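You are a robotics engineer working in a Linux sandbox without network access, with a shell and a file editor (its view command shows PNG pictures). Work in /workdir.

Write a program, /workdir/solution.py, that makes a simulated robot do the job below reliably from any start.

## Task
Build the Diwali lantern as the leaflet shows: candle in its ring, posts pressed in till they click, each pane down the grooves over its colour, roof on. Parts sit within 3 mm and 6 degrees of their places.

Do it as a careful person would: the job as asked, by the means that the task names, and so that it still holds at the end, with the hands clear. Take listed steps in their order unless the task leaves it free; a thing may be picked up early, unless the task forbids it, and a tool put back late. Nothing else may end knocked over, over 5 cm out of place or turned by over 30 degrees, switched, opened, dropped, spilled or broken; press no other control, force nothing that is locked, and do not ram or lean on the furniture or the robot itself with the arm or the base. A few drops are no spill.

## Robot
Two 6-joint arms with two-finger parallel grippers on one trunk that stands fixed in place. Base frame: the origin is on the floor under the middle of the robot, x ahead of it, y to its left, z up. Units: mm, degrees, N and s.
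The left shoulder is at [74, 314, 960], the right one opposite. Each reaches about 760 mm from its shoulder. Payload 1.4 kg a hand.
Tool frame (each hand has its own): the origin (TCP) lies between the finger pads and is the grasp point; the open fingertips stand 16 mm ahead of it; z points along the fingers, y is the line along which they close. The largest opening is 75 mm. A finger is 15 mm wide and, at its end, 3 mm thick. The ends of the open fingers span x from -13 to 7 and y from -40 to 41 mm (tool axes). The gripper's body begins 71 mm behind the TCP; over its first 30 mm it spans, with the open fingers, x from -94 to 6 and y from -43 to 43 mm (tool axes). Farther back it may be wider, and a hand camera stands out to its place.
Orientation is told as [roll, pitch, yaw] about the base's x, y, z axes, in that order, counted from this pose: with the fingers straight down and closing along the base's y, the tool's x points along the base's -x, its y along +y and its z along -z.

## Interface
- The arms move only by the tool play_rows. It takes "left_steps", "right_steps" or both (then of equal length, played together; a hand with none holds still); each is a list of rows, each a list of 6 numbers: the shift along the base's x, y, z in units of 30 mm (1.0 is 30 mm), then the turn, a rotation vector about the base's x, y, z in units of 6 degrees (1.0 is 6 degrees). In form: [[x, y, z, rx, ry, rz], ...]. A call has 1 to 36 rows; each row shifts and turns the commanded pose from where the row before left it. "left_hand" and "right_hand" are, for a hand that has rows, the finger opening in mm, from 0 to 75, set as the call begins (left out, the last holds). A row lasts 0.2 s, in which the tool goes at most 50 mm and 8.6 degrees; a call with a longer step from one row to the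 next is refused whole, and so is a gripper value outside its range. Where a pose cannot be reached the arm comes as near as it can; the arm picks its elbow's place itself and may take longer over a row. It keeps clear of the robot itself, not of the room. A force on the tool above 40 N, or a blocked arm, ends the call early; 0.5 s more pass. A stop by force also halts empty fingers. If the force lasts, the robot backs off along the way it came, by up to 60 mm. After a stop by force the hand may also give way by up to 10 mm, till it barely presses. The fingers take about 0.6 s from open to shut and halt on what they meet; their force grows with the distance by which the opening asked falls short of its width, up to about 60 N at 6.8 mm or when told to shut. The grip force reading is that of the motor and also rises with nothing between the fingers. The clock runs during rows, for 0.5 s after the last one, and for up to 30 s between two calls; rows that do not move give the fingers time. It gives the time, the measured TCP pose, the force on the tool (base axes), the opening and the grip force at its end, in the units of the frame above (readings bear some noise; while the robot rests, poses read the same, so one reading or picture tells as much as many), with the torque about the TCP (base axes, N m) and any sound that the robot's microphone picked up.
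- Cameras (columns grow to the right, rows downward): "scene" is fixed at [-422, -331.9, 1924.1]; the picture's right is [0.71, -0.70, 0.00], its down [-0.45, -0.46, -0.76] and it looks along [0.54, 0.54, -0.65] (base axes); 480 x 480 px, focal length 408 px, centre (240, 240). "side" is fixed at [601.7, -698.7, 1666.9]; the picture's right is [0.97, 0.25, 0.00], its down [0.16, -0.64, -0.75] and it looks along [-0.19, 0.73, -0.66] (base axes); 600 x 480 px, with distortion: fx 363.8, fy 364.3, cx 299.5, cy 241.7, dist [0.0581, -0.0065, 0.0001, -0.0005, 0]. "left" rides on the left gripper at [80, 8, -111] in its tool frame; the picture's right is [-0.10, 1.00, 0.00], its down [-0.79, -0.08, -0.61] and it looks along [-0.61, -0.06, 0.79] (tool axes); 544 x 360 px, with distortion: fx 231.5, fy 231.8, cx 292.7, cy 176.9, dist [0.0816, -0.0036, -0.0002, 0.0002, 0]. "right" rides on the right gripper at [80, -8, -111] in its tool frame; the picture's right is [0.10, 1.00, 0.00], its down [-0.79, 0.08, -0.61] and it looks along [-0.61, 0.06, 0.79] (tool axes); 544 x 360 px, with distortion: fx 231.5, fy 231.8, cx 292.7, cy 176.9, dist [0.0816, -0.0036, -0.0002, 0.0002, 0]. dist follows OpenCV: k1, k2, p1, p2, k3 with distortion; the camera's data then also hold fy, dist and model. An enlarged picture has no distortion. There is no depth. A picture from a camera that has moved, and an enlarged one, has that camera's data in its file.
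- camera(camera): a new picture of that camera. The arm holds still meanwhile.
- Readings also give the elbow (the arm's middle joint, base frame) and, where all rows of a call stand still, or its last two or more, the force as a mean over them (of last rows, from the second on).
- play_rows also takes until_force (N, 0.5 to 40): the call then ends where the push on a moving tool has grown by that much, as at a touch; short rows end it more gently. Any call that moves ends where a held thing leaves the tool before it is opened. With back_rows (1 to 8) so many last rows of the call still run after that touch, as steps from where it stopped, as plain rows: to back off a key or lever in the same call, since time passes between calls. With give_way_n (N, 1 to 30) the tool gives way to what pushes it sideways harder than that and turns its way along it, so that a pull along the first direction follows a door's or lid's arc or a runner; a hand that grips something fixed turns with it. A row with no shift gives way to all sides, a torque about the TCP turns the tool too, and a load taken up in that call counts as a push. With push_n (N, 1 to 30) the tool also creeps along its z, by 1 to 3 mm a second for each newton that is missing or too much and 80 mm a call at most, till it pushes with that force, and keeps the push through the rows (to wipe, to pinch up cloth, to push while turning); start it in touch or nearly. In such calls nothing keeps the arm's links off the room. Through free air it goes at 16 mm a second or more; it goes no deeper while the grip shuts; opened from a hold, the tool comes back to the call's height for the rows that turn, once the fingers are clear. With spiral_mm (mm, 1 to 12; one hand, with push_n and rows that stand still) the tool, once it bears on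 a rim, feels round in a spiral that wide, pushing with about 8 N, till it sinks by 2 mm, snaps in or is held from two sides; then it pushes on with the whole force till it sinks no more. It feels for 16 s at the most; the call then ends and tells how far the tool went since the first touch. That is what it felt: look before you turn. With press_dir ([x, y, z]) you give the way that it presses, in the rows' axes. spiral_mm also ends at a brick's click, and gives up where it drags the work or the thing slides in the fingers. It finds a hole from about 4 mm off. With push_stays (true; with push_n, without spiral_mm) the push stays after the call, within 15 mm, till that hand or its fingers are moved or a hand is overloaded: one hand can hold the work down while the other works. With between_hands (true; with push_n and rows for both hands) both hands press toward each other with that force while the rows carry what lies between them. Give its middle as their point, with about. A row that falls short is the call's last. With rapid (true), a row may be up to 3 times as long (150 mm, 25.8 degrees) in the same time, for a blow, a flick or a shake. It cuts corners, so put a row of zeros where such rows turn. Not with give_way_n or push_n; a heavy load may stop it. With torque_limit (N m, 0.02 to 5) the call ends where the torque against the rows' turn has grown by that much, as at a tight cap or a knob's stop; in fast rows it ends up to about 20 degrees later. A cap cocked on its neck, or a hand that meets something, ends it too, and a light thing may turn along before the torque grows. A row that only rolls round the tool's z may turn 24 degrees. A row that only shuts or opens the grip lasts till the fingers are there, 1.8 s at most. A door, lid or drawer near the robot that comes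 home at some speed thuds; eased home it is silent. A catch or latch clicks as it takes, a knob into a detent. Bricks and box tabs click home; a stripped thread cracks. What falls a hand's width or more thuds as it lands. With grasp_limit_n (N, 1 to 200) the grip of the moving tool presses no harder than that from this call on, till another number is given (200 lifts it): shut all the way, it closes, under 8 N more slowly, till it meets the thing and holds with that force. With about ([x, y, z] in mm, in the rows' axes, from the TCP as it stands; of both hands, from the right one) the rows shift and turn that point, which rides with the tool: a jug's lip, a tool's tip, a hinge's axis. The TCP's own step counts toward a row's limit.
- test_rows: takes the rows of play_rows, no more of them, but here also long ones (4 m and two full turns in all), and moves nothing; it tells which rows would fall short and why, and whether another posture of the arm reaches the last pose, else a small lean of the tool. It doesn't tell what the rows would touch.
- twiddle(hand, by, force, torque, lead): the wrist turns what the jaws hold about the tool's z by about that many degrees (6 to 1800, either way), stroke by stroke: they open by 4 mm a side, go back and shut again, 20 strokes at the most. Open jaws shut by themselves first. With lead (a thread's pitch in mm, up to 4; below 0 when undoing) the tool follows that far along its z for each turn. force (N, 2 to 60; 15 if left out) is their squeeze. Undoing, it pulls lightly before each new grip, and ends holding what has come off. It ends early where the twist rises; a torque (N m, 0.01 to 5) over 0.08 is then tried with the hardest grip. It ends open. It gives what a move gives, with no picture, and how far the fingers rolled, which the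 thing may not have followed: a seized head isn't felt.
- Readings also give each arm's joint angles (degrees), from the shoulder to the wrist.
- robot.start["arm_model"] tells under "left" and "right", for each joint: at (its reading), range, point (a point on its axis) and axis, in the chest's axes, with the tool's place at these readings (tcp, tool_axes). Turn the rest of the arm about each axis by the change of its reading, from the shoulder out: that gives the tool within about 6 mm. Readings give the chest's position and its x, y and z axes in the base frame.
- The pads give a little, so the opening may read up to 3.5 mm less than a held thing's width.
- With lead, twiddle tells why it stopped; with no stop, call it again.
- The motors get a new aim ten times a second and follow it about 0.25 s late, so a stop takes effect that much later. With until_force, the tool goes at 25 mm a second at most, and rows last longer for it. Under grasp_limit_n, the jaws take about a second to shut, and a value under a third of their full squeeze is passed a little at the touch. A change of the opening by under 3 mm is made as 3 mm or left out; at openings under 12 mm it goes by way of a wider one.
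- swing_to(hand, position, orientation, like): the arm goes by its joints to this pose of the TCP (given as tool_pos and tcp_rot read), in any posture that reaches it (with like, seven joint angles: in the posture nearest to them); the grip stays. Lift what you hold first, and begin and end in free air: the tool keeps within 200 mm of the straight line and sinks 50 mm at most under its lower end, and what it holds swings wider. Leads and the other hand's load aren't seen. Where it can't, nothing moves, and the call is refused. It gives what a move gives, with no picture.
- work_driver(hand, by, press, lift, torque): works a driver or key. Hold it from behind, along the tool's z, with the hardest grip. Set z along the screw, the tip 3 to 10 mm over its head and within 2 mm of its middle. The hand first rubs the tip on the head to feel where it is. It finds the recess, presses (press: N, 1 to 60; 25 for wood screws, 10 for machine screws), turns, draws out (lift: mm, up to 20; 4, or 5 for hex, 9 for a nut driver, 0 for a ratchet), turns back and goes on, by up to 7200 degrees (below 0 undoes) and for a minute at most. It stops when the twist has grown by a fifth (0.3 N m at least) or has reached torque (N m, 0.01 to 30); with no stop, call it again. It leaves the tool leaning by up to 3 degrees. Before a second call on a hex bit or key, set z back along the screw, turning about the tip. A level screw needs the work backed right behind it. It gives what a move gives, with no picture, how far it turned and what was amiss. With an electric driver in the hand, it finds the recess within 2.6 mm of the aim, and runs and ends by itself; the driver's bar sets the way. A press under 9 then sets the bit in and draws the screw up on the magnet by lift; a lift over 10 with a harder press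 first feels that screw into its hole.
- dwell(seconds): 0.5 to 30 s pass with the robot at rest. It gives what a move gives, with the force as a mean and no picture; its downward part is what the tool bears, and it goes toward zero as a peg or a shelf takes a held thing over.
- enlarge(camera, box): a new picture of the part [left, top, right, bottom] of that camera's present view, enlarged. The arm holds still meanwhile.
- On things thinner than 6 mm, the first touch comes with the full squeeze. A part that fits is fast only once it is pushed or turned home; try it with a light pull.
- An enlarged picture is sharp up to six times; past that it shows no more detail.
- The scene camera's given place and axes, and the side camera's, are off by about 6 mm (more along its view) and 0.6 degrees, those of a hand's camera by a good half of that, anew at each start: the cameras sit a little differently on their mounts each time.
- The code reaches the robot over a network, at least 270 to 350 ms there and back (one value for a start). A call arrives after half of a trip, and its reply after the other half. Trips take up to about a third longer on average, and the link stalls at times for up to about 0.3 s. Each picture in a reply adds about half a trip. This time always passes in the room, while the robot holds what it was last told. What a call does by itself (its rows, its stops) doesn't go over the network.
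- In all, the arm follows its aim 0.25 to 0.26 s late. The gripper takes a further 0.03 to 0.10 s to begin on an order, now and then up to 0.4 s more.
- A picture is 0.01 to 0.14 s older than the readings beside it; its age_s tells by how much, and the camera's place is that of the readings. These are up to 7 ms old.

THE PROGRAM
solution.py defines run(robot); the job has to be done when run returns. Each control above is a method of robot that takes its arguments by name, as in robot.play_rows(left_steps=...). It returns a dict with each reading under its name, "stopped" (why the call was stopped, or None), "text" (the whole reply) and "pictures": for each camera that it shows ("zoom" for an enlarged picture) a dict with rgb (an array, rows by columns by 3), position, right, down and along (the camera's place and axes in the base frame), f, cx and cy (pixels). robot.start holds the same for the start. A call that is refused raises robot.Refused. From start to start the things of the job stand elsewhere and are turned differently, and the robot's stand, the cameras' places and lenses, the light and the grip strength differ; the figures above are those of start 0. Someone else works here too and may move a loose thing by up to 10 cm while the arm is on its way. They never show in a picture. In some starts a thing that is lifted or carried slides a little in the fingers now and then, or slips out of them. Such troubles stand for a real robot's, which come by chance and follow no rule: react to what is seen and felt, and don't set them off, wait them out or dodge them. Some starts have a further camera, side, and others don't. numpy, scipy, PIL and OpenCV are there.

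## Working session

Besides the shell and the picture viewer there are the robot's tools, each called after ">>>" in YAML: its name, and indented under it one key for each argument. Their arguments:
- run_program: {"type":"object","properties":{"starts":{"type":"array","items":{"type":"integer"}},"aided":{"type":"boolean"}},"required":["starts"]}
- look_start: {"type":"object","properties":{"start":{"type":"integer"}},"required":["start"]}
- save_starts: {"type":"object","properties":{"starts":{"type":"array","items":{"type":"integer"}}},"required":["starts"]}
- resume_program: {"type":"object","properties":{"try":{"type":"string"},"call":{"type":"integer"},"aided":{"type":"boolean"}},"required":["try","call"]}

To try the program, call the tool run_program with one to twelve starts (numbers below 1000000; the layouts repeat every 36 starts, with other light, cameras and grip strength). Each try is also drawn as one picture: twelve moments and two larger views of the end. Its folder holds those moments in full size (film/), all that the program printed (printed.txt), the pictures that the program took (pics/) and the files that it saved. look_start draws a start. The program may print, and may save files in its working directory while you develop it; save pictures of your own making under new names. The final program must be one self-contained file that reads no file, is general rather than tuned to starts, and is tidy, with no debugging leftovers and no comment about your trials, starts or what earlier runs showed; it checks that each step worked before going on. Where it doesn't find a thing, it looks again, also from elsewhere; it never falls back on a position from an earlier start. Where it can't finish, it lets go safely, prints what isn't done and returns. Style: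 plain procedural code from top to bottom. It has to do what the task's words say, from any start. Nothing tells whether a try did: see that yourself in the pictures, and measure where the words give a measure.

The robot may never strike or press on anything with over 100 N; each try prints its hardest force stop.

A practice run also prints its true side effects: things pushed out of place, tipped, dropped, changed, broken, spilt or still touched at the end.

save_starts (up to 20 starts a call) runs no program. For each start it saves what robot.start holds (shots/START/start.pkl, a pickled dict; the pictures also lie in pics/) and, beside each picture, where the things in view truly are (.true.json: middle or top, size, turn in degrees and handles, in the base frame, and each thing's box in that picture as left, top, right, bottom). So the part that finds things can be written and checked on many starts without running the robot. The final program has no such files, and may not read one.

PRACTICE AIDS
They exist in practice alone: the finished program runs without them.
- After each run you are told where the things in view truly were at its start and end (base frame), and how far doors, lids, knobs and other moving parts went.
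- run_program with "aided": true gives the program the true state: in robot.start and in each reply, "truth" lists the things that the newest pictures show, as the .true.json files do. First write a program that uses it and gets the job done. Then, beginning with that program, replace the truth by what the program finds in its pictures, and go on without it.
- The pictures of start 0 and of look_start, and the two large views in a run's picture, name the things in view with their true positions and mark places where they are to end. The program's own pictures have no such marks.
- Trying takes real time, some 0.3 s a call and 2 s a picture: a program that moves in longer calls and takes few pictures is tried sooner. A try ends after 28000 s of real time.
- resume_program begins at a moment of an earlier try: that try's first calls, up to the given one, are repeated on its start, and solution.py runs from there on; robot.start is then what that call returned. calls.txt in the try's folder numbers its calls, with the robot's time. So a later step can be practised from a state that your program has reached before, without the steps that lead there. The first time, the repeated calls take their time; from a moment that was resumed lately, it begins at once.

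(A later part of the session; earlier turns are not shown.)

```bash
cd /workdir && cat src/g_plan.py src/i_survey.py
```

```text
# ---------------------------------------------------------------- planning

# For each kind: upright columns (x, y, top, radius) that hold it, its lowest point, the angle at which it repeats and
# how far it may lean; how high it is gripped and with which point of the pads, its width there, the opening and force
# to take it; the heights over its seat to measure at and to feel it enter, and how exactly it has to be lined up.
KINDS = {
    "base": dict(model=BASE, columns=[(0, 0, 8, 24), (0, 0, 0, 88)], foot=-14, repeat=15, lean=0,
                 grip=-1.5, pad=(1, 0, 16), width=47, opening=64, force=200),
    "candle": dict(model=CANDLE, columns=[(0, 0, 42, 19), (0, 0, 62, 5)], foot=0, repeat=15, lean=0,
                   grip=27, pad=(-2, 0, 4), width=38, opening=66, force=30, hover=19, entry=-1, play=(1.1, 1.1)),
    "post": dict(model=POST, columns=[(0, 0, 112, 10.6)], foot=-10, repeat=60, lean=0,
                 grip=78, pad=(-3, 0, 4), width=20, opening=46, force=200, hover=21, entry=2, play=(0.9, 0.9)),
    "pane": dict(model=PANE, columns=[(0, y, 108, 4) for y in range(-24, 25, 12)], foot=0, repeat=180, lean=3,
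                 grip=82, pad=(-2, 0, 8), width=56.7, opening=75, force=25, hover=121, entry=99, play=(0.7, 1.3)),
    "roof": dict(model=ROOF, columns=[(0, 0, 74, 11), (0, 0, 33, 45), (0, 0, 16, 87)], foot=0, repeat=60, lean=5,
                 grip=58, pad=(-2, 0, 7), width=21.5, opening=55, force=200, hover=21, entry=-1, play=(1, 1))}
FIXTURES = {"post": make_model([mirrored([(x, 30, z) for x in (-30, 30) for z in (-0.1, -14)])]),
            "pane": make_model([mirrored([(x, 35, z) for x in (-8, 8) for z in (0, 21)])])}
BODY = np.array([(80, 0, -111, 24), (45, 0, -112, 18), (-44, 0, -150, 45), (-44, 0, -215, 45)]
                + [(x, y, -90, 32) for x in (-18, -62) for y in (-22, 22)], float)
FINGERS = np.array([(x, y, z, r) for x, z, r in ((-3, 2, 16), (-20, -40, 30)) for y in (-40, 40)], float)
FOREARM = np.array([(x, 0, 60, 40) for x in (60, 120, 180, 245)], float)
PARTS = []


def part_of(kind):
    return next(p for p in PARTS if p["kind"] == kind)


def upright(part):
    """The part's pose, set straight about the point where it is gripped."""
    to_grip = shift(0, 0, KINDS[part["kind"]]["grip"])
    return level(part["pose"] @ to_grip) @ inv(to_grip)


def placed_at(T, balls):
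    balls = np.asarray(balls, float)
    return np.c_[apply(T, balls[:, :3]), balls[:, 3]]


def standing_parts(but=None):
    held = [arm["load"] for arm in ARMS.values()]
    return [p for p in PARTS if p["pose"] is not None and not any(p is other for other in held + [but])]


def columns_of(parts):
    return np.vstack([[(0, 0, 0, 1)]] + [placed_at(p["pose"], KINDS[p["kind"]]["columns"]) for p in parts])


def clearance(balls, columns):
    aside = np.maximum(norm(balls[:, None, :2] - columns[:, :2], axis=2) - columns[:, 3], 0)
    return (np.hypot(aside, np.maximum(balls[:, None, 2] - columns[:, 2], 0)) - balls[:, 3:]).min()


@functools.cache
def hand_balls(opening):
    """Balls that fill the hand's body and the wedge in which its fingers move, but for their tips."""
    wedge = [(x, y * (opening / 2 + 1 + 3.4 * k), 14 - 14 * k, 2)
             for k in range(1, 6) for x in np.linspace(3 + 1.2 * k, -6 - 18 * k, 2 + k) for y in np.linspace(-1, 1, 5)]
    return np.vstack([BODY, wedge])


def slack(hand, T, columns, opening=75):
    """Roughly how many mm the hand keeps from the parts, the robot's own body and the end of its reach."""
    balls = placed_at(T, hand_balls(opening))
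    x, y, z = balls[0, :3]
    return min(3 * margin(hand, T), clearance(balls, columns), max(x - 185, z - 897),
               np.hypot(x - 60, abs(y) - 300) - 94, T[0, 3] - 215)


def gap_between(a, b):
    return (norm(a[:, None, :3] - b[:, :3], axis=2) - a[:, 3:] - b[:, 3]).min()


def arm_balls(hand, T):
    return np.vstack([placed_at(T, BODY), placed_at(T, FINGERS), placed_at(elbow(hand, inverse(hand, T)), FOREARM)])


def arms_apart(hand, A, B):
    """How far the arms keep from each other with this hand at pose A and the other at pose B."""
    return gap_between(arm_balls(hand, A), arm_balls(OTHER[hand], B))


def grip_on(kind, tilt, heading=0):
    """The tool's pose in the part's frame."""
    return shift(0, 0, KINDS[kind]["grip"]) @ pointing(heading, tilt) @ shift(*-np.array(KINDS[kind]["pad"], float))


def raised(hand, T, z):
    """The pose lifted to height z, and drawn in toward the arm as far as that needs."""
    T = shift(0, 0, max(z - T[2, 3], 0)) @ T
    inward = standing(0, 0, 0, bearing(hand, T[:3, 3]))[:3, 0] * -10
    for _ in range(9):
        if inverse(hand, T)[2] > -52:
            break
        T = shift(*inward) @ T
    return T


def way_out(hand, kind, pose, grip, way, columns):
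    """The tool's poses from a part's place, straight up between two heights, to carrying height; and the slack on that way."""
    poses = [shift(0, 0, height) @ pose @ grip for height in way]
    poses.append(raised(hand, poses[1], columns[:, 2].max() + 25 + grip[2, 3] - KINDS[kind]["foot"]))
    room = min(slack(hand, P, columns, KINDS[kind]["opening"]) for P in poses)
    if room > -20 and norm(poses[2][:2, 3] - poses[1][:2, 3]) > 1:
        foot = [(x, y, KINDS[kind]["foot"] + r, r) for x, y, _, r in KINDS[kind]["columns"]]
        room = min(room, *[clearance(placed_at(P @ inv(grip), foot), columns) for P in between(hand, poses[1], poses[2], 20)])
    return poses, room


def best_turn(hand, kind, pose, grip, way, columns):
    """The turn about its own axis that leaves a part looking the same and suits the arm best, as (slack, turn)."""
    ahead = yaw_of(pose @ grip @ DOWN) - bearing(hand, pose[:3, 3])
    return max((min(way_out(hand, kind, pose @ turn("z", a), grip, way, columns)[1], 15) - 0.01 * abs(wrap(ahead + a)), a)
               for a in range(0, 360, KINDS[kind]["repeat"]) if abs(wrap(ahead + a)) < 100)


def seat_way(kind, grip):
    """The heights over its seat at which a part is let go and from which it comes down. The fingers stay above a pane's posts."""
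    release = 118 - apply(grip, FINGER_CORNERS)[:, 2].min() if kind == "pane" else 0
    return release, max(KINDS[kind]["hover"] + 20, 80)


def room_at(hand, kind, goal, grip, columns):
    """The slack with which this hand and grip can put a part in at its goal."""
    return best_turn(hand, kind, goal, grip, seat_way(kind, grip), columns)[0]


def plan_carry(part, goal):
    """The hand, tilt and turn that serve best both where the part stands and at its goal, as (slack, hand, tilt, turn)."""
    kind, columns, plans = part["kind"], columns_of(standing_parts(part)), []
    for hand, tilt in itertools.product(HANDS, range(-5, 56, 5)):
        grip = grip_on(kind, tilt)
        here, spin = best_turn(hand, kind, upright(part), grip, (0, 35), columns)
        room = min(here, room_at(hand, kind, goal, grip, columns))
        plans.append((room - 0.3 * abs(tilt - 18) + 0.04 * HANDS[hand] * part["pose"][1, 3], room, hand, tilt, spin))
    return max(plans)[1:]


def plan_watch(hand, target, work):
    """A pose from which the idle hand sees the target well and keeps clear of the working hand's poses."""
    columns, parts, plans = columns_of(standing_parts()), standing_parts(), []
    across = yaw_of(work[-1] @ DOWN) + 90
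    for heading, tilt, distance in itertools.product(np.arange(0, 121, 15) * -HANDS[hand], (15, 25, 35), (330, 390, 450, 510)):
        T = viewpoint(hand, target, heading, tilt, distance, aim=12)
        room = min(slack(hand, T, columns), T[2, 3] - columns[:, 2].max() - 45, 12)
        if room > -10:
            room = min(room, *[arms_apart(hand, T, P) - 78 for P in work])
            plans.append((room - distance / 60 - abs(wrap(heading - across, 180)) / 15, T))
    plans = sorted(plans, key=lambda plan: -plan[0])[:12]
    spots = target + ring(9, 0, 6)

    def merit(plan):
        eye = (plan[1] @ ARMS[hand]["mount"])[:3, 3]
        return plan[0] - 8 * np.any([hidden(KINDS[p["kind"]]["model"], p["pose"], eye, spots) for p in parts], 0).mean()

    return max(plans, key=merit)[1]


# ---------------------------------------------------------------- survey

def sight_base(robot, hand, B):
    """Looks at the base from five very different postures. Returns the sightings."""
    b, poses, sightings = B[:3, 3], [], []
    for distance in range(300, 600, 45):
        tried = [viewpoint(hand, b, bearing(hand, b) + d, tilt, distance, roll)
                 for d, tilt, roll in itertools.product((-35, -18, 0, 18, 35), (5, 20, 35), (-12, 12))]
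        poses += [T for T in tried if slack(hand, T, columns_of([])) > 8 and T[2, 3] > b[2] + 180]
        if distance > 300 and len(poses) > 16:
            break
    else:
        return []
    Q = np.array([inverse(hand, T) for T in poses])
    chosen = [norm(Q - Q.mean(0), axis=1).argmax()]
    while len(chosen) < 5:
        chosen.append(np.min([norm(Q - Q[k], axis=1) for k in chosen], 0).argmax())
    for k in sorted(chosen, key=lambda k: Q[k, 5]):
        move(robot, hand, [poses[k]])
        view = look(robot, hand, b + ring(115, 0, 8))
        T = find_base(view, [b[2]])
        if T is not None:
            T, _, spread = fit([view], BASE, T, [15, 15, 15, 4, 4, 4])
            sightings.append((hand, view["q"], inv(view["pose"]) @ T, spread))
            b = T[:3, 3]
    return sightings


def get_bearings(robot):
    """Calibrates the cameras on the fingers and the arms on the base. Returns the base's pose, or None."""
    B, sightings = None, []
    for hand in HANDS:
        travel(robot, hand, parking(hand))
    for hand, side in HANDS.items():
        mounted, seen = False, []
        for x, y, heading, tilt in ((330, 200, -25, 15), (290, 130, -15, 0), (370, 200, -35, 10), (300, 260, -50, 5), (400, 100, -30, 20)):
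            move(robot, hand, [shift(x, y * side, 1005) @ pointing(heading * side, tilt)])
            mounted = mounted or fit_mount(look(robot, hand, apply(tool(hand), [(0, 50, 20), (0, -50, 20), (0, 0, -15)])), hand)
            view = look(robot, hand)
            view["white"] = ARMS[hand]["white"] = white_of(view)
            B = find_base(view, range(700, 850, 35)) if B is None else B
            if mounted and B is not None:
                seen = sight_base(robot, hand, B)
                B = B if len(seen) > 2 else None
            if len(seen) > 2:
                break
        travel(robot, hand, parking(hand))
        if len(seen) < 3:
            return None
        sightings += seen
    return calibrate(sightings)


def look_around(robot, hand, spots, count, tried):
    """Wide pictures from the poses that together show these spots best, away from the views tried."""
    columns, eyes, poses, shown = columns_of(standing_parts()), [], [], []
    z = max(spots[0, 2] + 270, columns[:, 2].max() + 70)
    for x, y, heading, tilt in itertools.product(range(240, 600, 60), range(0, 560, 70), range(-90, 91, 30), (0, 12, 24)):
        T = shift(x, y * HANDS[hand], z) @ pointing(heading, tilt)
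        if slack(hand, T, columns) > 10 and (ARMS[OTHER[hand]]["load"] is None or arms_apart(hand, T, tool(OTHER[hand])) > 90):
            camera = T @ ARMS[hand]["mount"]
            c = apply(inv(camera), [spots, spots + (0, 0, 125)])
            inside = (abs(c[..., 0]) < 0.9 * c[..., 2]) & (abs(c[..., 1] + 0.35 * c[..., 2]) < 0.38 * c[..., 2])
            shown.append(inside.all(0) / norm(c[0], axis=1))
            eyes.append(camera[:3, 3])
            poses.append(T)
    need, fresh, chosen = np.ones(len(spots)), np.ones(len(poses)), []
    for view in tried:
        fresh[norm(eyes - view["pose"][:3, 3], axis=1) < 50] *= 0.3
    for _ in range(count):
        k = (fresh * (shown @ need)).argmax()
        need[shown[k] > 0] *= 0.35
        fresh[norm(eyes - eyes[k], axis=1) < 70] *= 0.3
        chosen.append(poses[k])
    views = []
    for T in sorted(chosen, key=lambda T: yaw_of(T @ DOWN) * HANDS[hand]):
        travel(robot, hand, T)
        views.append(look(robot, hand))
        if part_of("base")["pose"] is not None:
            register(views[-1], part_of("base")["pose"])
    travel(robot, hand, parking(hand))
    return views


def places_for(views, kind, board, colours=HUES):
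    """Scored places where the views may show a part of this kind standing."""
    if kind == "pane":
        return [place for colour in colours for place in scan(views, pane_looks(colour), board, range(0, 180, 30), 4.0, 25, 5)]
    if kind == "post":
        return scan(views, POST_LOOKS, board + 14, (30,), 3.0, 20, 12)
    if kind == "candle":
        return scan(views, CANDLE_LOOKS, board, (0,), 3.0, 30, 3)
    if kind == "roof":
        return scan(views, ROOF_LOOKS, board, range(0, 60, 10), 5.0, 60, 3)
    return [place for looks in (BASE_LOOKS, FRAME_LOOKS) for place in scan(views, looks, board + 14, range(0, 60, 10), 5.0, 60, 3)]


def inspect(robot, hand, part):
    """Checks in a picture from near by that a part is at its rough pose, and measures it."""
    columns, middle = columns_of(standing_parts()), extent(part).mean(0)
    poses = [viewpoint(hand, middle, bearing(hand, middle) + d, tilt, distance)
             for d, tilt, distance in itertools.product((0, -30, 30, -60, 60), (10, 0, 20, 35), (270, 320, 380))]
    travel(robot, hand, max(poses, key=lambda T: min(slack(hand, T, columns), T[2, 3] - columns[:, 2].max() - 40, 8)))
    return check_standing(robot, hand, part, 16, 8)


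def add_part(kind, pose, colour=None):
    PARTS.append({"kind": kind, "pose": pose, "home": pose, "seat": None, "colour": colour, "misses": 0, "state": "standing"})
    return PARTS[-1]


def survey(robot):
    """Calibrates the robot and finds every part."""
    B = get_bearings(robot)
    for _ in range(2):
        B = get_bearings(robot) if B is None else B
    if B is None:
        raise Trouble("the base was not found")
    base, board, views, found = add_part("base", B), B[2, 3] - 14, [], {}
    base["seat"] = np.eye(4)
    for _ in range(3):
        fresh = []
        for hand, side in HANDS.items():
            spots = np.array([(x, y * side, board) for x in range(240, 661, 30) for y in range(30, 511, 30)])
            dbg("tag", "survey")  #DBG
            fresh += look_around(robot, hand, spots, 6, views)
            dbg("tag", "x")  #DBG
        views += fresh
        for kind in {"post", "pane", "candle", "roof"} - set(found):
            places = places_for(fresh, kind, board)
            T = lay_pattern(places, RACK if kind == "post" else ROW) if kind in FIXTURES else places[0][1] if places else None
            dbg("found", kind, T, [round(float(s), 2) for s, _ in places])  #DBG
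            found.update({} if T is None else {kind: T})
        if len(found) == 4:
            break
    else:
        raise Trouble("not found: " + ", ".join({"post", "pane", "candle", "roof"} - set(found)))
    base["marks"] = marks_on(views, B)
    add_part("candle", found["candle"])
    for spot in RACK:
        add_part("post", found["post"] @ standing(*spot, 30))
    for spot in ROW:
        T = found["pane"] @ shift(*spot)
        add_part("pane", T, colour_at(views, apply(T, PANE_FACE)))
    add_part("roof", found["roof"])
    dbg("survey", [(p["kind"], p["pose"], p["colour"]) for p in PARTS], base["marks"])  #DBG
```

```bash
cd /workdir && cat src/h_handle.py
```

```text
# ---------------------------------------------------------------- seeing the parts

class Trouble(Exception):
    """A step did not work. A second argument names a part that is not where it was thought to be."""


def note_pose(part, T):
    """Notes where a part is; all that is built on the base goes with it."""
    part["pose"] = T
    for other in PARTS if part["kind"] == "base" else ():
        if other["seat"] is not None:
            other["pose"] = level(T) @ other["seat"]


def occluders(*but):
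    return [(KINDS[p["kind"]]["model"], p["pose"]) for p in PARTS if p["pose"] is not None and not any(p is b for b in but)]


def extent(part, high=200):
    """Points that span the part up to a height of its own."""
    points = KINDS[part["kind"]]["model"]["samples"][:, :3]
    return apply(part["pose"], points[points[:, 2] < high])


def check_standing(robot, hand, part, span=11, spin=4):
    """Measures a standing part, the base with all that is built on it, in a close picture; says whether it is there."""
    name, kind = part["kind"], KINDS[part["kind"]]
    whole = [p for p in PARTS if p is part or name == "base" and p["seat"] is not None]
    model = combine([(KINDS[p["kind"]]["model"], inv(part["pose"]) @ p["pose"]) for p in whole])
    view = look(robot, hand, np.vstack([extent(p) for p in whole]), 20)
    others = occluders(*whole) + ([(FIXTURES[name], part["pose"])] if name in FIXTURES else [])
    trust, lean = [5, 5, 2, 0.7 + kind["lean"], 0.7 + kind["lean"], 3], kind["lean"]
    T, share, _ = fit([view], model, part["pose"], trust, [span, span, 3, 0, 0, spin * (name != "candle")], span / 9, others=others)
    T, share, _ = fit([view], model, T, trust, [3, 2, 2, lean * (name == "roof"), lean, 0], 1.0, T @ shift(0, 0, kind["grip"]), others)
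    dbg("standing", name, view["id"], part["pose"], T, share)  #DBG
    if share > 0.45:
        note_pose(part, T)
        part["colour"] = colour_at([view], apply(T, PANE_FACE)) if name == "pane" else None
    return share > 0.45


def check_held(robot, hand, part, view=None):
    """Measures how the part sits in the fingers. Returns the covariance, in the part's axes."""
    part["pose"] = tool(hand) @ inv(part["grip"])
    view = view or look(robot, hand, extent(part), 20)
    model, pads = KINDS[part["kind"]]["model"], standing(*apply(tool(hand), KINDS[part["kind"]]["pad"]), yaw_of(tool(hand) @ DOWN))
    fits = []
    guesses = [(0, [2, 1, 4, 0, 2, 0], 1.0)] + [(slide, [8, 1, 8, 0, 12, 0], 1.6) for slide in (0, -13, -26, 13)] + [(0, [5, 2, 12, 6, 8, 10], 2.4)]
    for slide, spans, step in guesses:
        T = fit([view], model, part["pose"] @ shift(0, 0, slide), [3, 1.5, 3, 2, 3, 2], spans, step, pads)[0]
        fits.append(fit([view], model, T, [3, 3, 3, 2, 2, 3], None, 0.8))
        dbg("held", part["kind"], view["id"], part["pose"], *fits[-1][:2])  #DBG
        if fits[-1][1] > 0.62:
            break
    T, share, spread = max(fits, key=lambda result: result[1])
    if share < 0.45:
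        raise Trouble("the %s is not seen in the fingers" % part["kind"])
    part["pose"], part["grip"] = T, inv(T) @ tool(hand)
    return spread


def frame_parts():
    return [p for p in PARTS if p["seat"] is not None and p["kind"] in ("base", "post")]


def find_frame(view, about):
    """Where the view shows the base with its posts, and the covariance in the axes given; None if it does not."""
    model, others = combine([(KINDS[p["kind"]]["model"], p["seat"]) for p in frame_parts()]), occluders(*frame_parts())
    B = part_of("base")["pose"]
    B = fit([view], model, B, [8, 8, 4, 0.6, 0.6, 1], [16, 16, 0, 0, 0, 0], 1.6, ray_frame(view, B[:3, 3]), others)[0]
    B, share, spread = fit([view], model, B, [3, 3, 3, 0.6, 0.6, 1], [3, 3, 3, 0, 0, 2], 1.2, about, others)
    dbg("frame", view["id"], part_of("base")["pose"], B, share)  #DBG
    return (B, spread) if share > 0.42 else None


def measure(robot, hand, part, seat):
    """Where the held part is, seen from its seat: both hands' cameras measure it against the lantern."""
    base = part_of("base")
    part["pose"] = tool(hand) @ inv(part["grip"])
    near = look(robot, hand, np.vstack([extent(part), apply(part["pose"], ring(50, -15, 8))]), 6)
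    far = look(robot, OTHER[hand], np.vstack([extent(p) for p in frame_parts()] + [extent(part, 60)]), 6)
    spread, P = check_held(robot, hand, part, near), part["pose"]
    near_frame, far_frame = find_frame(near, P), find_frame(far, P)
    if near_frame is None and far_frame is None:
        raise Trouble("the base is not where it was", base)
    B, doubt = near_frame or (base["pose"], np.diag([3, 3, 3, 0.6, 0.6, 1]) ** 2)
    results = [(near, B, P, spread + doubt)]
    if far_frame:
        far["pose"] = B @ inv(far_frame[0]) @ far["pose"]
        others = [(model, B @ inv(base["pose"]) @ T) for model, T in occluders(part)]
        T, share, spread = fit([far], KINDS[part["kind"]]["model"], P, [3, 3, 3, 1, 1, 1], [7, 7, 5, 0, 0, 0], 1.2, others=others)
        results.append((far, B, T, far_frame[1] + (spread if share > 0.4 else 100 * np.eye(6))))
    information, total = np.zeros((6, 6)), np.zeros(6)
    for view, B, T, spread in results:
        ray = np.r_[apply(inv(T), view["pose"][:3, 3]), 0, 0, 0] * 0.003
        weight = inv(spread + np.outer(ray, ray) + np.diag([0.08] * 3 + [0.15] * 3) ** 2)
        information, total = information + weight, total + weight @ difference(np.eye(4), inv(B @ seat) @ T)
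        dbg("measure", part["kind"], view["id"], T, B, difference(np.eye(4), inv(B @ seat) @ T), np.sqrt(np.diag(inv(weight))))  #DBG
    x = np.linalg.solve(information, total)
    note_pose(base, P @ inv(pose_of(x)) @ inv(seat))
    dbg("fused", part["kind"], x, np.sqrt(np.diag(inv(information))))  #DBG
    return x


def check_seated(robot, hands, part, seat):
    """How far a part is off its seat, by the first of these hands' cameras that shows it there; None if none does."""
    base, model = part_of("base"), KINDS[part["kind"]]["model"]
    for hand in hands:
        part["pose"] = base["pose"] @ seat
        view = look(robot, hand, np.vstack([extent(p) for p in frame_parts() + [part]]), 6)
        found = find_frame(view, base["pose"])
        view["pose"] = base["pose"] @ inv(found[0]) @ view["pose"] if found else view["pose"]
        for spans, step in (([0, 0, 3, 0, 0, 0], 1.0), ([4, 4, 48 if part["kind"] == "pane" else 12, 5, 5, 0], 2.0)) if found else ():
            T, share, _ = fit([view], model, part["pose"], [1.5, 1.5, 5, 1.5, 1.5, 2], spans, step, others=occluders(part))
            dbg("seated", part["kind"], view["id"], T, found[0], share, 1, difference(np.eye(4), inv(part["pose"]) @ T))  #DBG
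            if share > 0.45:
                part["pose"] = T
                return difference(np.eye(4), inv(base["pose"] @ seat) @ T)
    return None


# ---------------------------------------------------------------- handling

def checked(stopped):
    if stopped:
        raise Trouble("a move was cut short: " + stopped)


def safe_height():
    return columns_of(standing_parts())[:, 2].max() + 50


def parking(hand):
    return shift(290, 430 * HANDS[hand], 1000) @ pointing(25 * HANDS[hand], 10)


def make_room(robot, hand, poses):
    """Parks the other hand if it is empty and in the way."""
    other = OTHER[hand]
    if ARMS[other]["load"] is None and min(arms_apart(hand, T, tool(other)) for T in poses) < 76:
        move(robot, other, [raised(other, tool(other), safe_height()), parking(other)])


def travel(robot, hand, T, opening=75):
    """Takes the empty hand to a pose by way of a height that clears the parts."""
    poses = [raised(hand, P, safe_height()) for P in (tool(hand), T)] + [T]
    make_room(robot, hand, between(hand, poses[0], poses[1], 40) + [T])
    poses = [P for P, last in zip(poses, [tool(hand)] + poses) if norm(difference(last, P)) > 2]
    return move(robot, hand, poses or [T], **{hand + "_hand": opening})


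def holder(part):
    return next((hand for hand in HANDS if ARMS[hand]["load"] is part), None)


def width_in(part, grip):
    """How wide the part is between the fingers; a pane may be held by its faces."""
    return 3.4 if part["kind"] == "pane" and abs(grip[0, 1]) > 0.7 else KINDS[part["kind"]]["width"]


def holds(hand, part, grip):
    return ARMS[hand]["width"] > 0.9 and abs(ARMS[hand]["width"] - width_in(part, grip) + 1) < 3.5


def grasp(robot, hand, part, pose):
    """Shuts the fingers on a part at this pose, which centres it between them. Says whether they hold it."""
    set_fingers(robot, hand, 0, grasp_limit_n=KINDS[part["kind"]]["force"])
    grip = inv(pose) @ tool(hand)
    if holds(hand, part, grip):
        part["grip"] = grip @ shift(0, apply(inv(grip), (0, 0, grip[2, 3]))[1], 0)
        ARMS[hand]["load"] = part
    return holds(hand, part, grip)


def take(robot, hand, part, tilt, spin):
    """Looks at the part from just above it, comes down round it and grips it."""
    name, kind, colour = part["kind"], KINDS[part["kind"]], part["colour"]
    grip = grip_on(name, tilt, spin)
    drop = max(c[2] for c in kind["columns"]) - kind["grip"] + 24
    for _ in range(3):
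        before = upright(part)
        checked(travel(robot, hand, shift(0, 0, drop) @ before @ grip, kind["opening"]))
        steady_at(robot, hand, shift(0, 0, drop) @ before @ grip)
        if not check_standing(robot, hand, part):
            raise Trouble("the %s is not where it was" % name, part)
        if norm(difference(before, upright(part))[:2]) < 7:
            break
    if part["colour"] != colour:
        raise Trouble("the pane has another colour than it seemed to")
    checked(land(robot, hand, upright(part) @ grip, drop - 8, free=name != "base"))
    if not grasp(robot, hand, part, upright(part)):
        let_go(robot, hand, part)
        raise Trouble("the fingers missed the " + name, part)
    part["home"] = part["pose"]


def let_go(robot, hand, part):
    """Takes the strain off the arm, opens the fingers and rises clear."""
    glide(robot, hand, [ARMS[hand]["q"]] * 2)
    set_fingers(robot, hand, KINDS[part["kind"]]["opening"])
    ARMS[hand]["load"] = None
    top = apply(part["pose"], (0, 0, max(c[2] for c in KINDS[part["kind"]]["columns"])))[2]
    move(robot, hand, [shift(0, 0, np.clip(top + 25 - tool(hand)[2, 3], 25, 60)) @ tool(hand)], 12)


def pick_up(robot, part, seat):
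    """Takes a part in the way that suits its seat and lifts it clear of the others."""
    room, hand, tilt, spin = plan_carry(part, part_of("base")["pose"] @ seat)
    dbg("plan", part["kind"], room, hand, tilt, spin)  #DBG
    if room < -15:
        raise Trouble("no hand can carry the %s to its place" % part["kind"])
    take(robot, hand, part, tilt, spin)
    way = way_out(hand, part["kind"], upright(part), part["grip"], (0, 35), columns_of(standing_parts()))[0]
    checked(move(robot, hand, way[1:2], 12))
    checked(move(robot, hand, way[2:]))
    check_held(robot, hand, part)


def line_up(robot, hand, part, seat):
    """Brings the held part to hover right over its seat. Returns the tool's pose that would seat it."""
    kind = KINDS[part["kind"]]
    place = part_of("base")["pose"] @ seat
    for attempt in range(8):
        checked(land(robot, hand, place @ shift(0, 0, kind["hover"]) @ part["grip"], 8))
        x = measure(robot, hand, part, seat)
        place = part["pose"] @ inv(pose_of(x))
        if norm(x[:2] / kind["play"]) < 1 + 0.15 * attempt and abs(x[2] - kind["hover"]) < 6.5 and norm(x[3:5]) < 1.2 and abs(x[5]) < 2:
            return place @ part["grip"]
    raise Trouble("the %s would not line up" % part["kind"])


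def above(hand, goal):
    return tool(hand)[2, 3] - goal[2, 3]


def enter(robot, hand, part, seat):
    """Lowers the held part into its seat; where it meets a rim, feels for the way in or starts anew, a little aside."""
    name, kind = part["kind"], KINDS[part["kind"]]
    for attempt in range(4):
        aside, angle = np.clip(0.4 * part["misses"] - 0.4, 0, 1.2), 2.4 * part["misses"]
        goal = line_up(robot, hand, part, seat @ standing(aside * np.cos(angle), aside * np.sin(angle), 0, 2 * aside * np.sin(angle)))
        checked(sink(robot, hand, above(hand, goal) - kind["entry"]))
        dbg("entry", name, above(hand, goal) - kind["entry"], difference(goal, tool(hand)))  #DBG
        if 5 <= above(hand, goal) - kind["entry"] < 12 and (name == "candle" or name != "pane" and attempt):
            if not play(robot, hand, [ARMS[hand]["command"]] * 3, push_n=4, spiral_mm=4, press_dir=[0, 0, -1]):
                play(robot, hand, [shift(0, 0, -20) @ ARMS[hand]["command"]], 5, until_force=2)
            dbg("spiral", name, above(hand, goal) - kind["entry"], difference(goal, tool(hand)))  #DBG
        if above(hand, goal) - kind["entry"] < 5:
            return goal
        part["misses"] += 1
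        checked(move(robot, hand, [shift(0, 0, kind["hover"] + 4) @ goal], 8))
    raise Trouble("the %s would not go in" % name)


def clicked(hand):
    return "snap" in ARMS[hand]["heard"] or "click" in ARMS[hand]["heard"]


def press(robot, hand, goal, forces):
    """Pushes down to the goal ever harder, till something clicks."""
    for force in forces:
        if clicked(hand) or glide(robot, hand, [joints_for(hand, shift(0, 0, -above(hand, goal) - 1) @ tool(hand))] * 3, 3, push=force):
            return
        dbg("press", force, above(hand, goal), ARMS[hand]["heard"])  #DBG


def tamp(robot, hand, part, seat, forces):
    """Presses on the top of a part with the shut fingertips, till it is home."""
    top = shift(0, 0, KINDS[part["kind"]]["columns"][0][2])
    tips = [standing(*(part["pose"] @ top)[:3, 3], yaw_of(tool(hand) @ DOWN)) @ pointing(0, tilt) @ shift(-1, 0, -16) for tilt in range(0, 46, 5)]
    T = next((T for T in tips if slack(hand, shift(0, 0, 25) @ T, columns_of([])) > 8), tips[-1])
    checked(travel(robot, hand, shift(0, 0, 25) @ T, 0))
    for _ in range(2):
        checked(land(robot, hand, shift(0, 0, 6) @ T, 8))
    press(robot, hand, shift(0, 0, (part_of("base")["pose"] @ seat)[2, 3] - part["pose"][2, 3]) @ T, forces)
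    move(robot, hand, [shift(0, 0, 40) @ T], 10)
    set_fingers(robot, hand, 75)


def make_sure(robot, hand, part, seat):
    """Looks whether a part that has been let go is home, and presses it there if it is not."""
    name, base, watcher = part["kind"], part_of("base"), OTHER[hand]
    for attempt in range(3):
        travel(robot, hand, raised(hand, tool(hand), safe_height()))
        x = check_seated(robot, (hand, watcher) if name == "pane" else (watcher, hand), part, seat)
        if x is None:
            raise Trouble("the %s is not seen in its place" % name, part)
        if norm(x[:2]) < 2.8 and x[2] < 3.2 and norm(x[3:5]) < 3 and (name != "post" or clicked(hand)):
            part["seat"], part["pose"] = seat, base["pose"] @ seat
            return
        if name not in ("post", "pane") or attempt == 2:
            raise Trouble("the %s is not home" % name)
        tamp(robot, hand, part, seat, (10, 18, 26, 32, 37) if name == "post" else (3, 6))


def put_in(robot, hand, part, seat):
    """Carries the held part to its seat, puts it in and makes sure that it is home."""
    name, base, watcher = part["kind"], part_of("base"), OTHER[hand]
    columns, way = columns_of(standing_parts()), seat_way(name, part["grip"])
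    seat = seat @ turn("z", best_turn(hand, name, base["pose"] @ seat, part["grip"], way, columns)[1])
    poses = way_out(hand, name, base["pose"] @ seat, part["grip"], way, columns)[0]
    travel(robot, watcher, plan_watch(watcher, apply(base["pose"] @ seat, (0, 0, KINDS[name]["hover"] - 8)), poses + [tool(hand)]))
    checked(move(robot, hand, poses[:0:-1]))
    check_held(robot, hand, part)
    ARMS[hand]["heard"] = ""
    goal = enter(robot, hand, part, seat)
    if name == "post":
        press(robot, hand, goal, (6, 12, 18, 24, 30))
    if name == "pane":
        checked(sink(robot, hand, above(hand, goal) - seat_way(name, part["grip"])[0], 8))
    part["pose"] = base["pose"] @ seat
    let_go(robot, hand, part)
    make_sure(robot, hand, part, seat)


def move_base(robot, goal):
    """Carries the base by its ring, just off the board, to this pose."""
    base = part_of("base")
    start, columns, plans = base["pose"], columns_of(standing_parts(base)), []
    there = standing(*goal[:2, 3], start[2, 3], yaw_of(start) + wrap(yaw_of(goal) - yaw_of(start), 60))
    for hand, tilt, aside in itertools.product(HANDS, range(0, 36, 5), range(-90, 91, 15)):
        spin = bearing(hand, start[:3, 3]) + aside - yaw_of(start)
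        poses = [P @ grip_on("base", tilt, spin) for P in (start, there)]
        room = min(slack(hand, P, columns, 64) for P in poses[:1] + between(hand, *poses, 30))
        plans.append((min(room, 25) - 0.3 * abs(tilt - 5) - 0.02 * abs(aside), hand, tilt, spin))
    _, hand, tilt, spin = max(plans)
    dbg("plan", "base", max(plans), start, there)  #DBG
    take(robot, hand, base, tilt, spin)
    lifted = shift(0, 0, 14) @ tool(hand)
    for weight in (6, 8, 10, 12):
        checked(glide(robot, hand, [joints_for(hand, lifted)] * 3, 12, push=-weight))
        if above(hand, lifted) > -7:
            break
    checked(move(robot, hand, [shift(0, 0, 14) @ there @ base["grip"]], 10, push=-weight))
    checked(glide(robot, hand, [joints_for(hand, there @ base["grip"])] * 2, 6))
    note_pose(base, shift(0, 0, -above(hand, there @ base["grip"])) @ tool(hand) @ inv(base["grip"]))
    dbg("carried", base["pose"], weight)  #DBG
    let_go(robot, hand, base)
    if not check_standing(robot, hand, base):
        raise Trouble("the base is not where it was put", base)
    travel(robot, hand, parking(hand))
```

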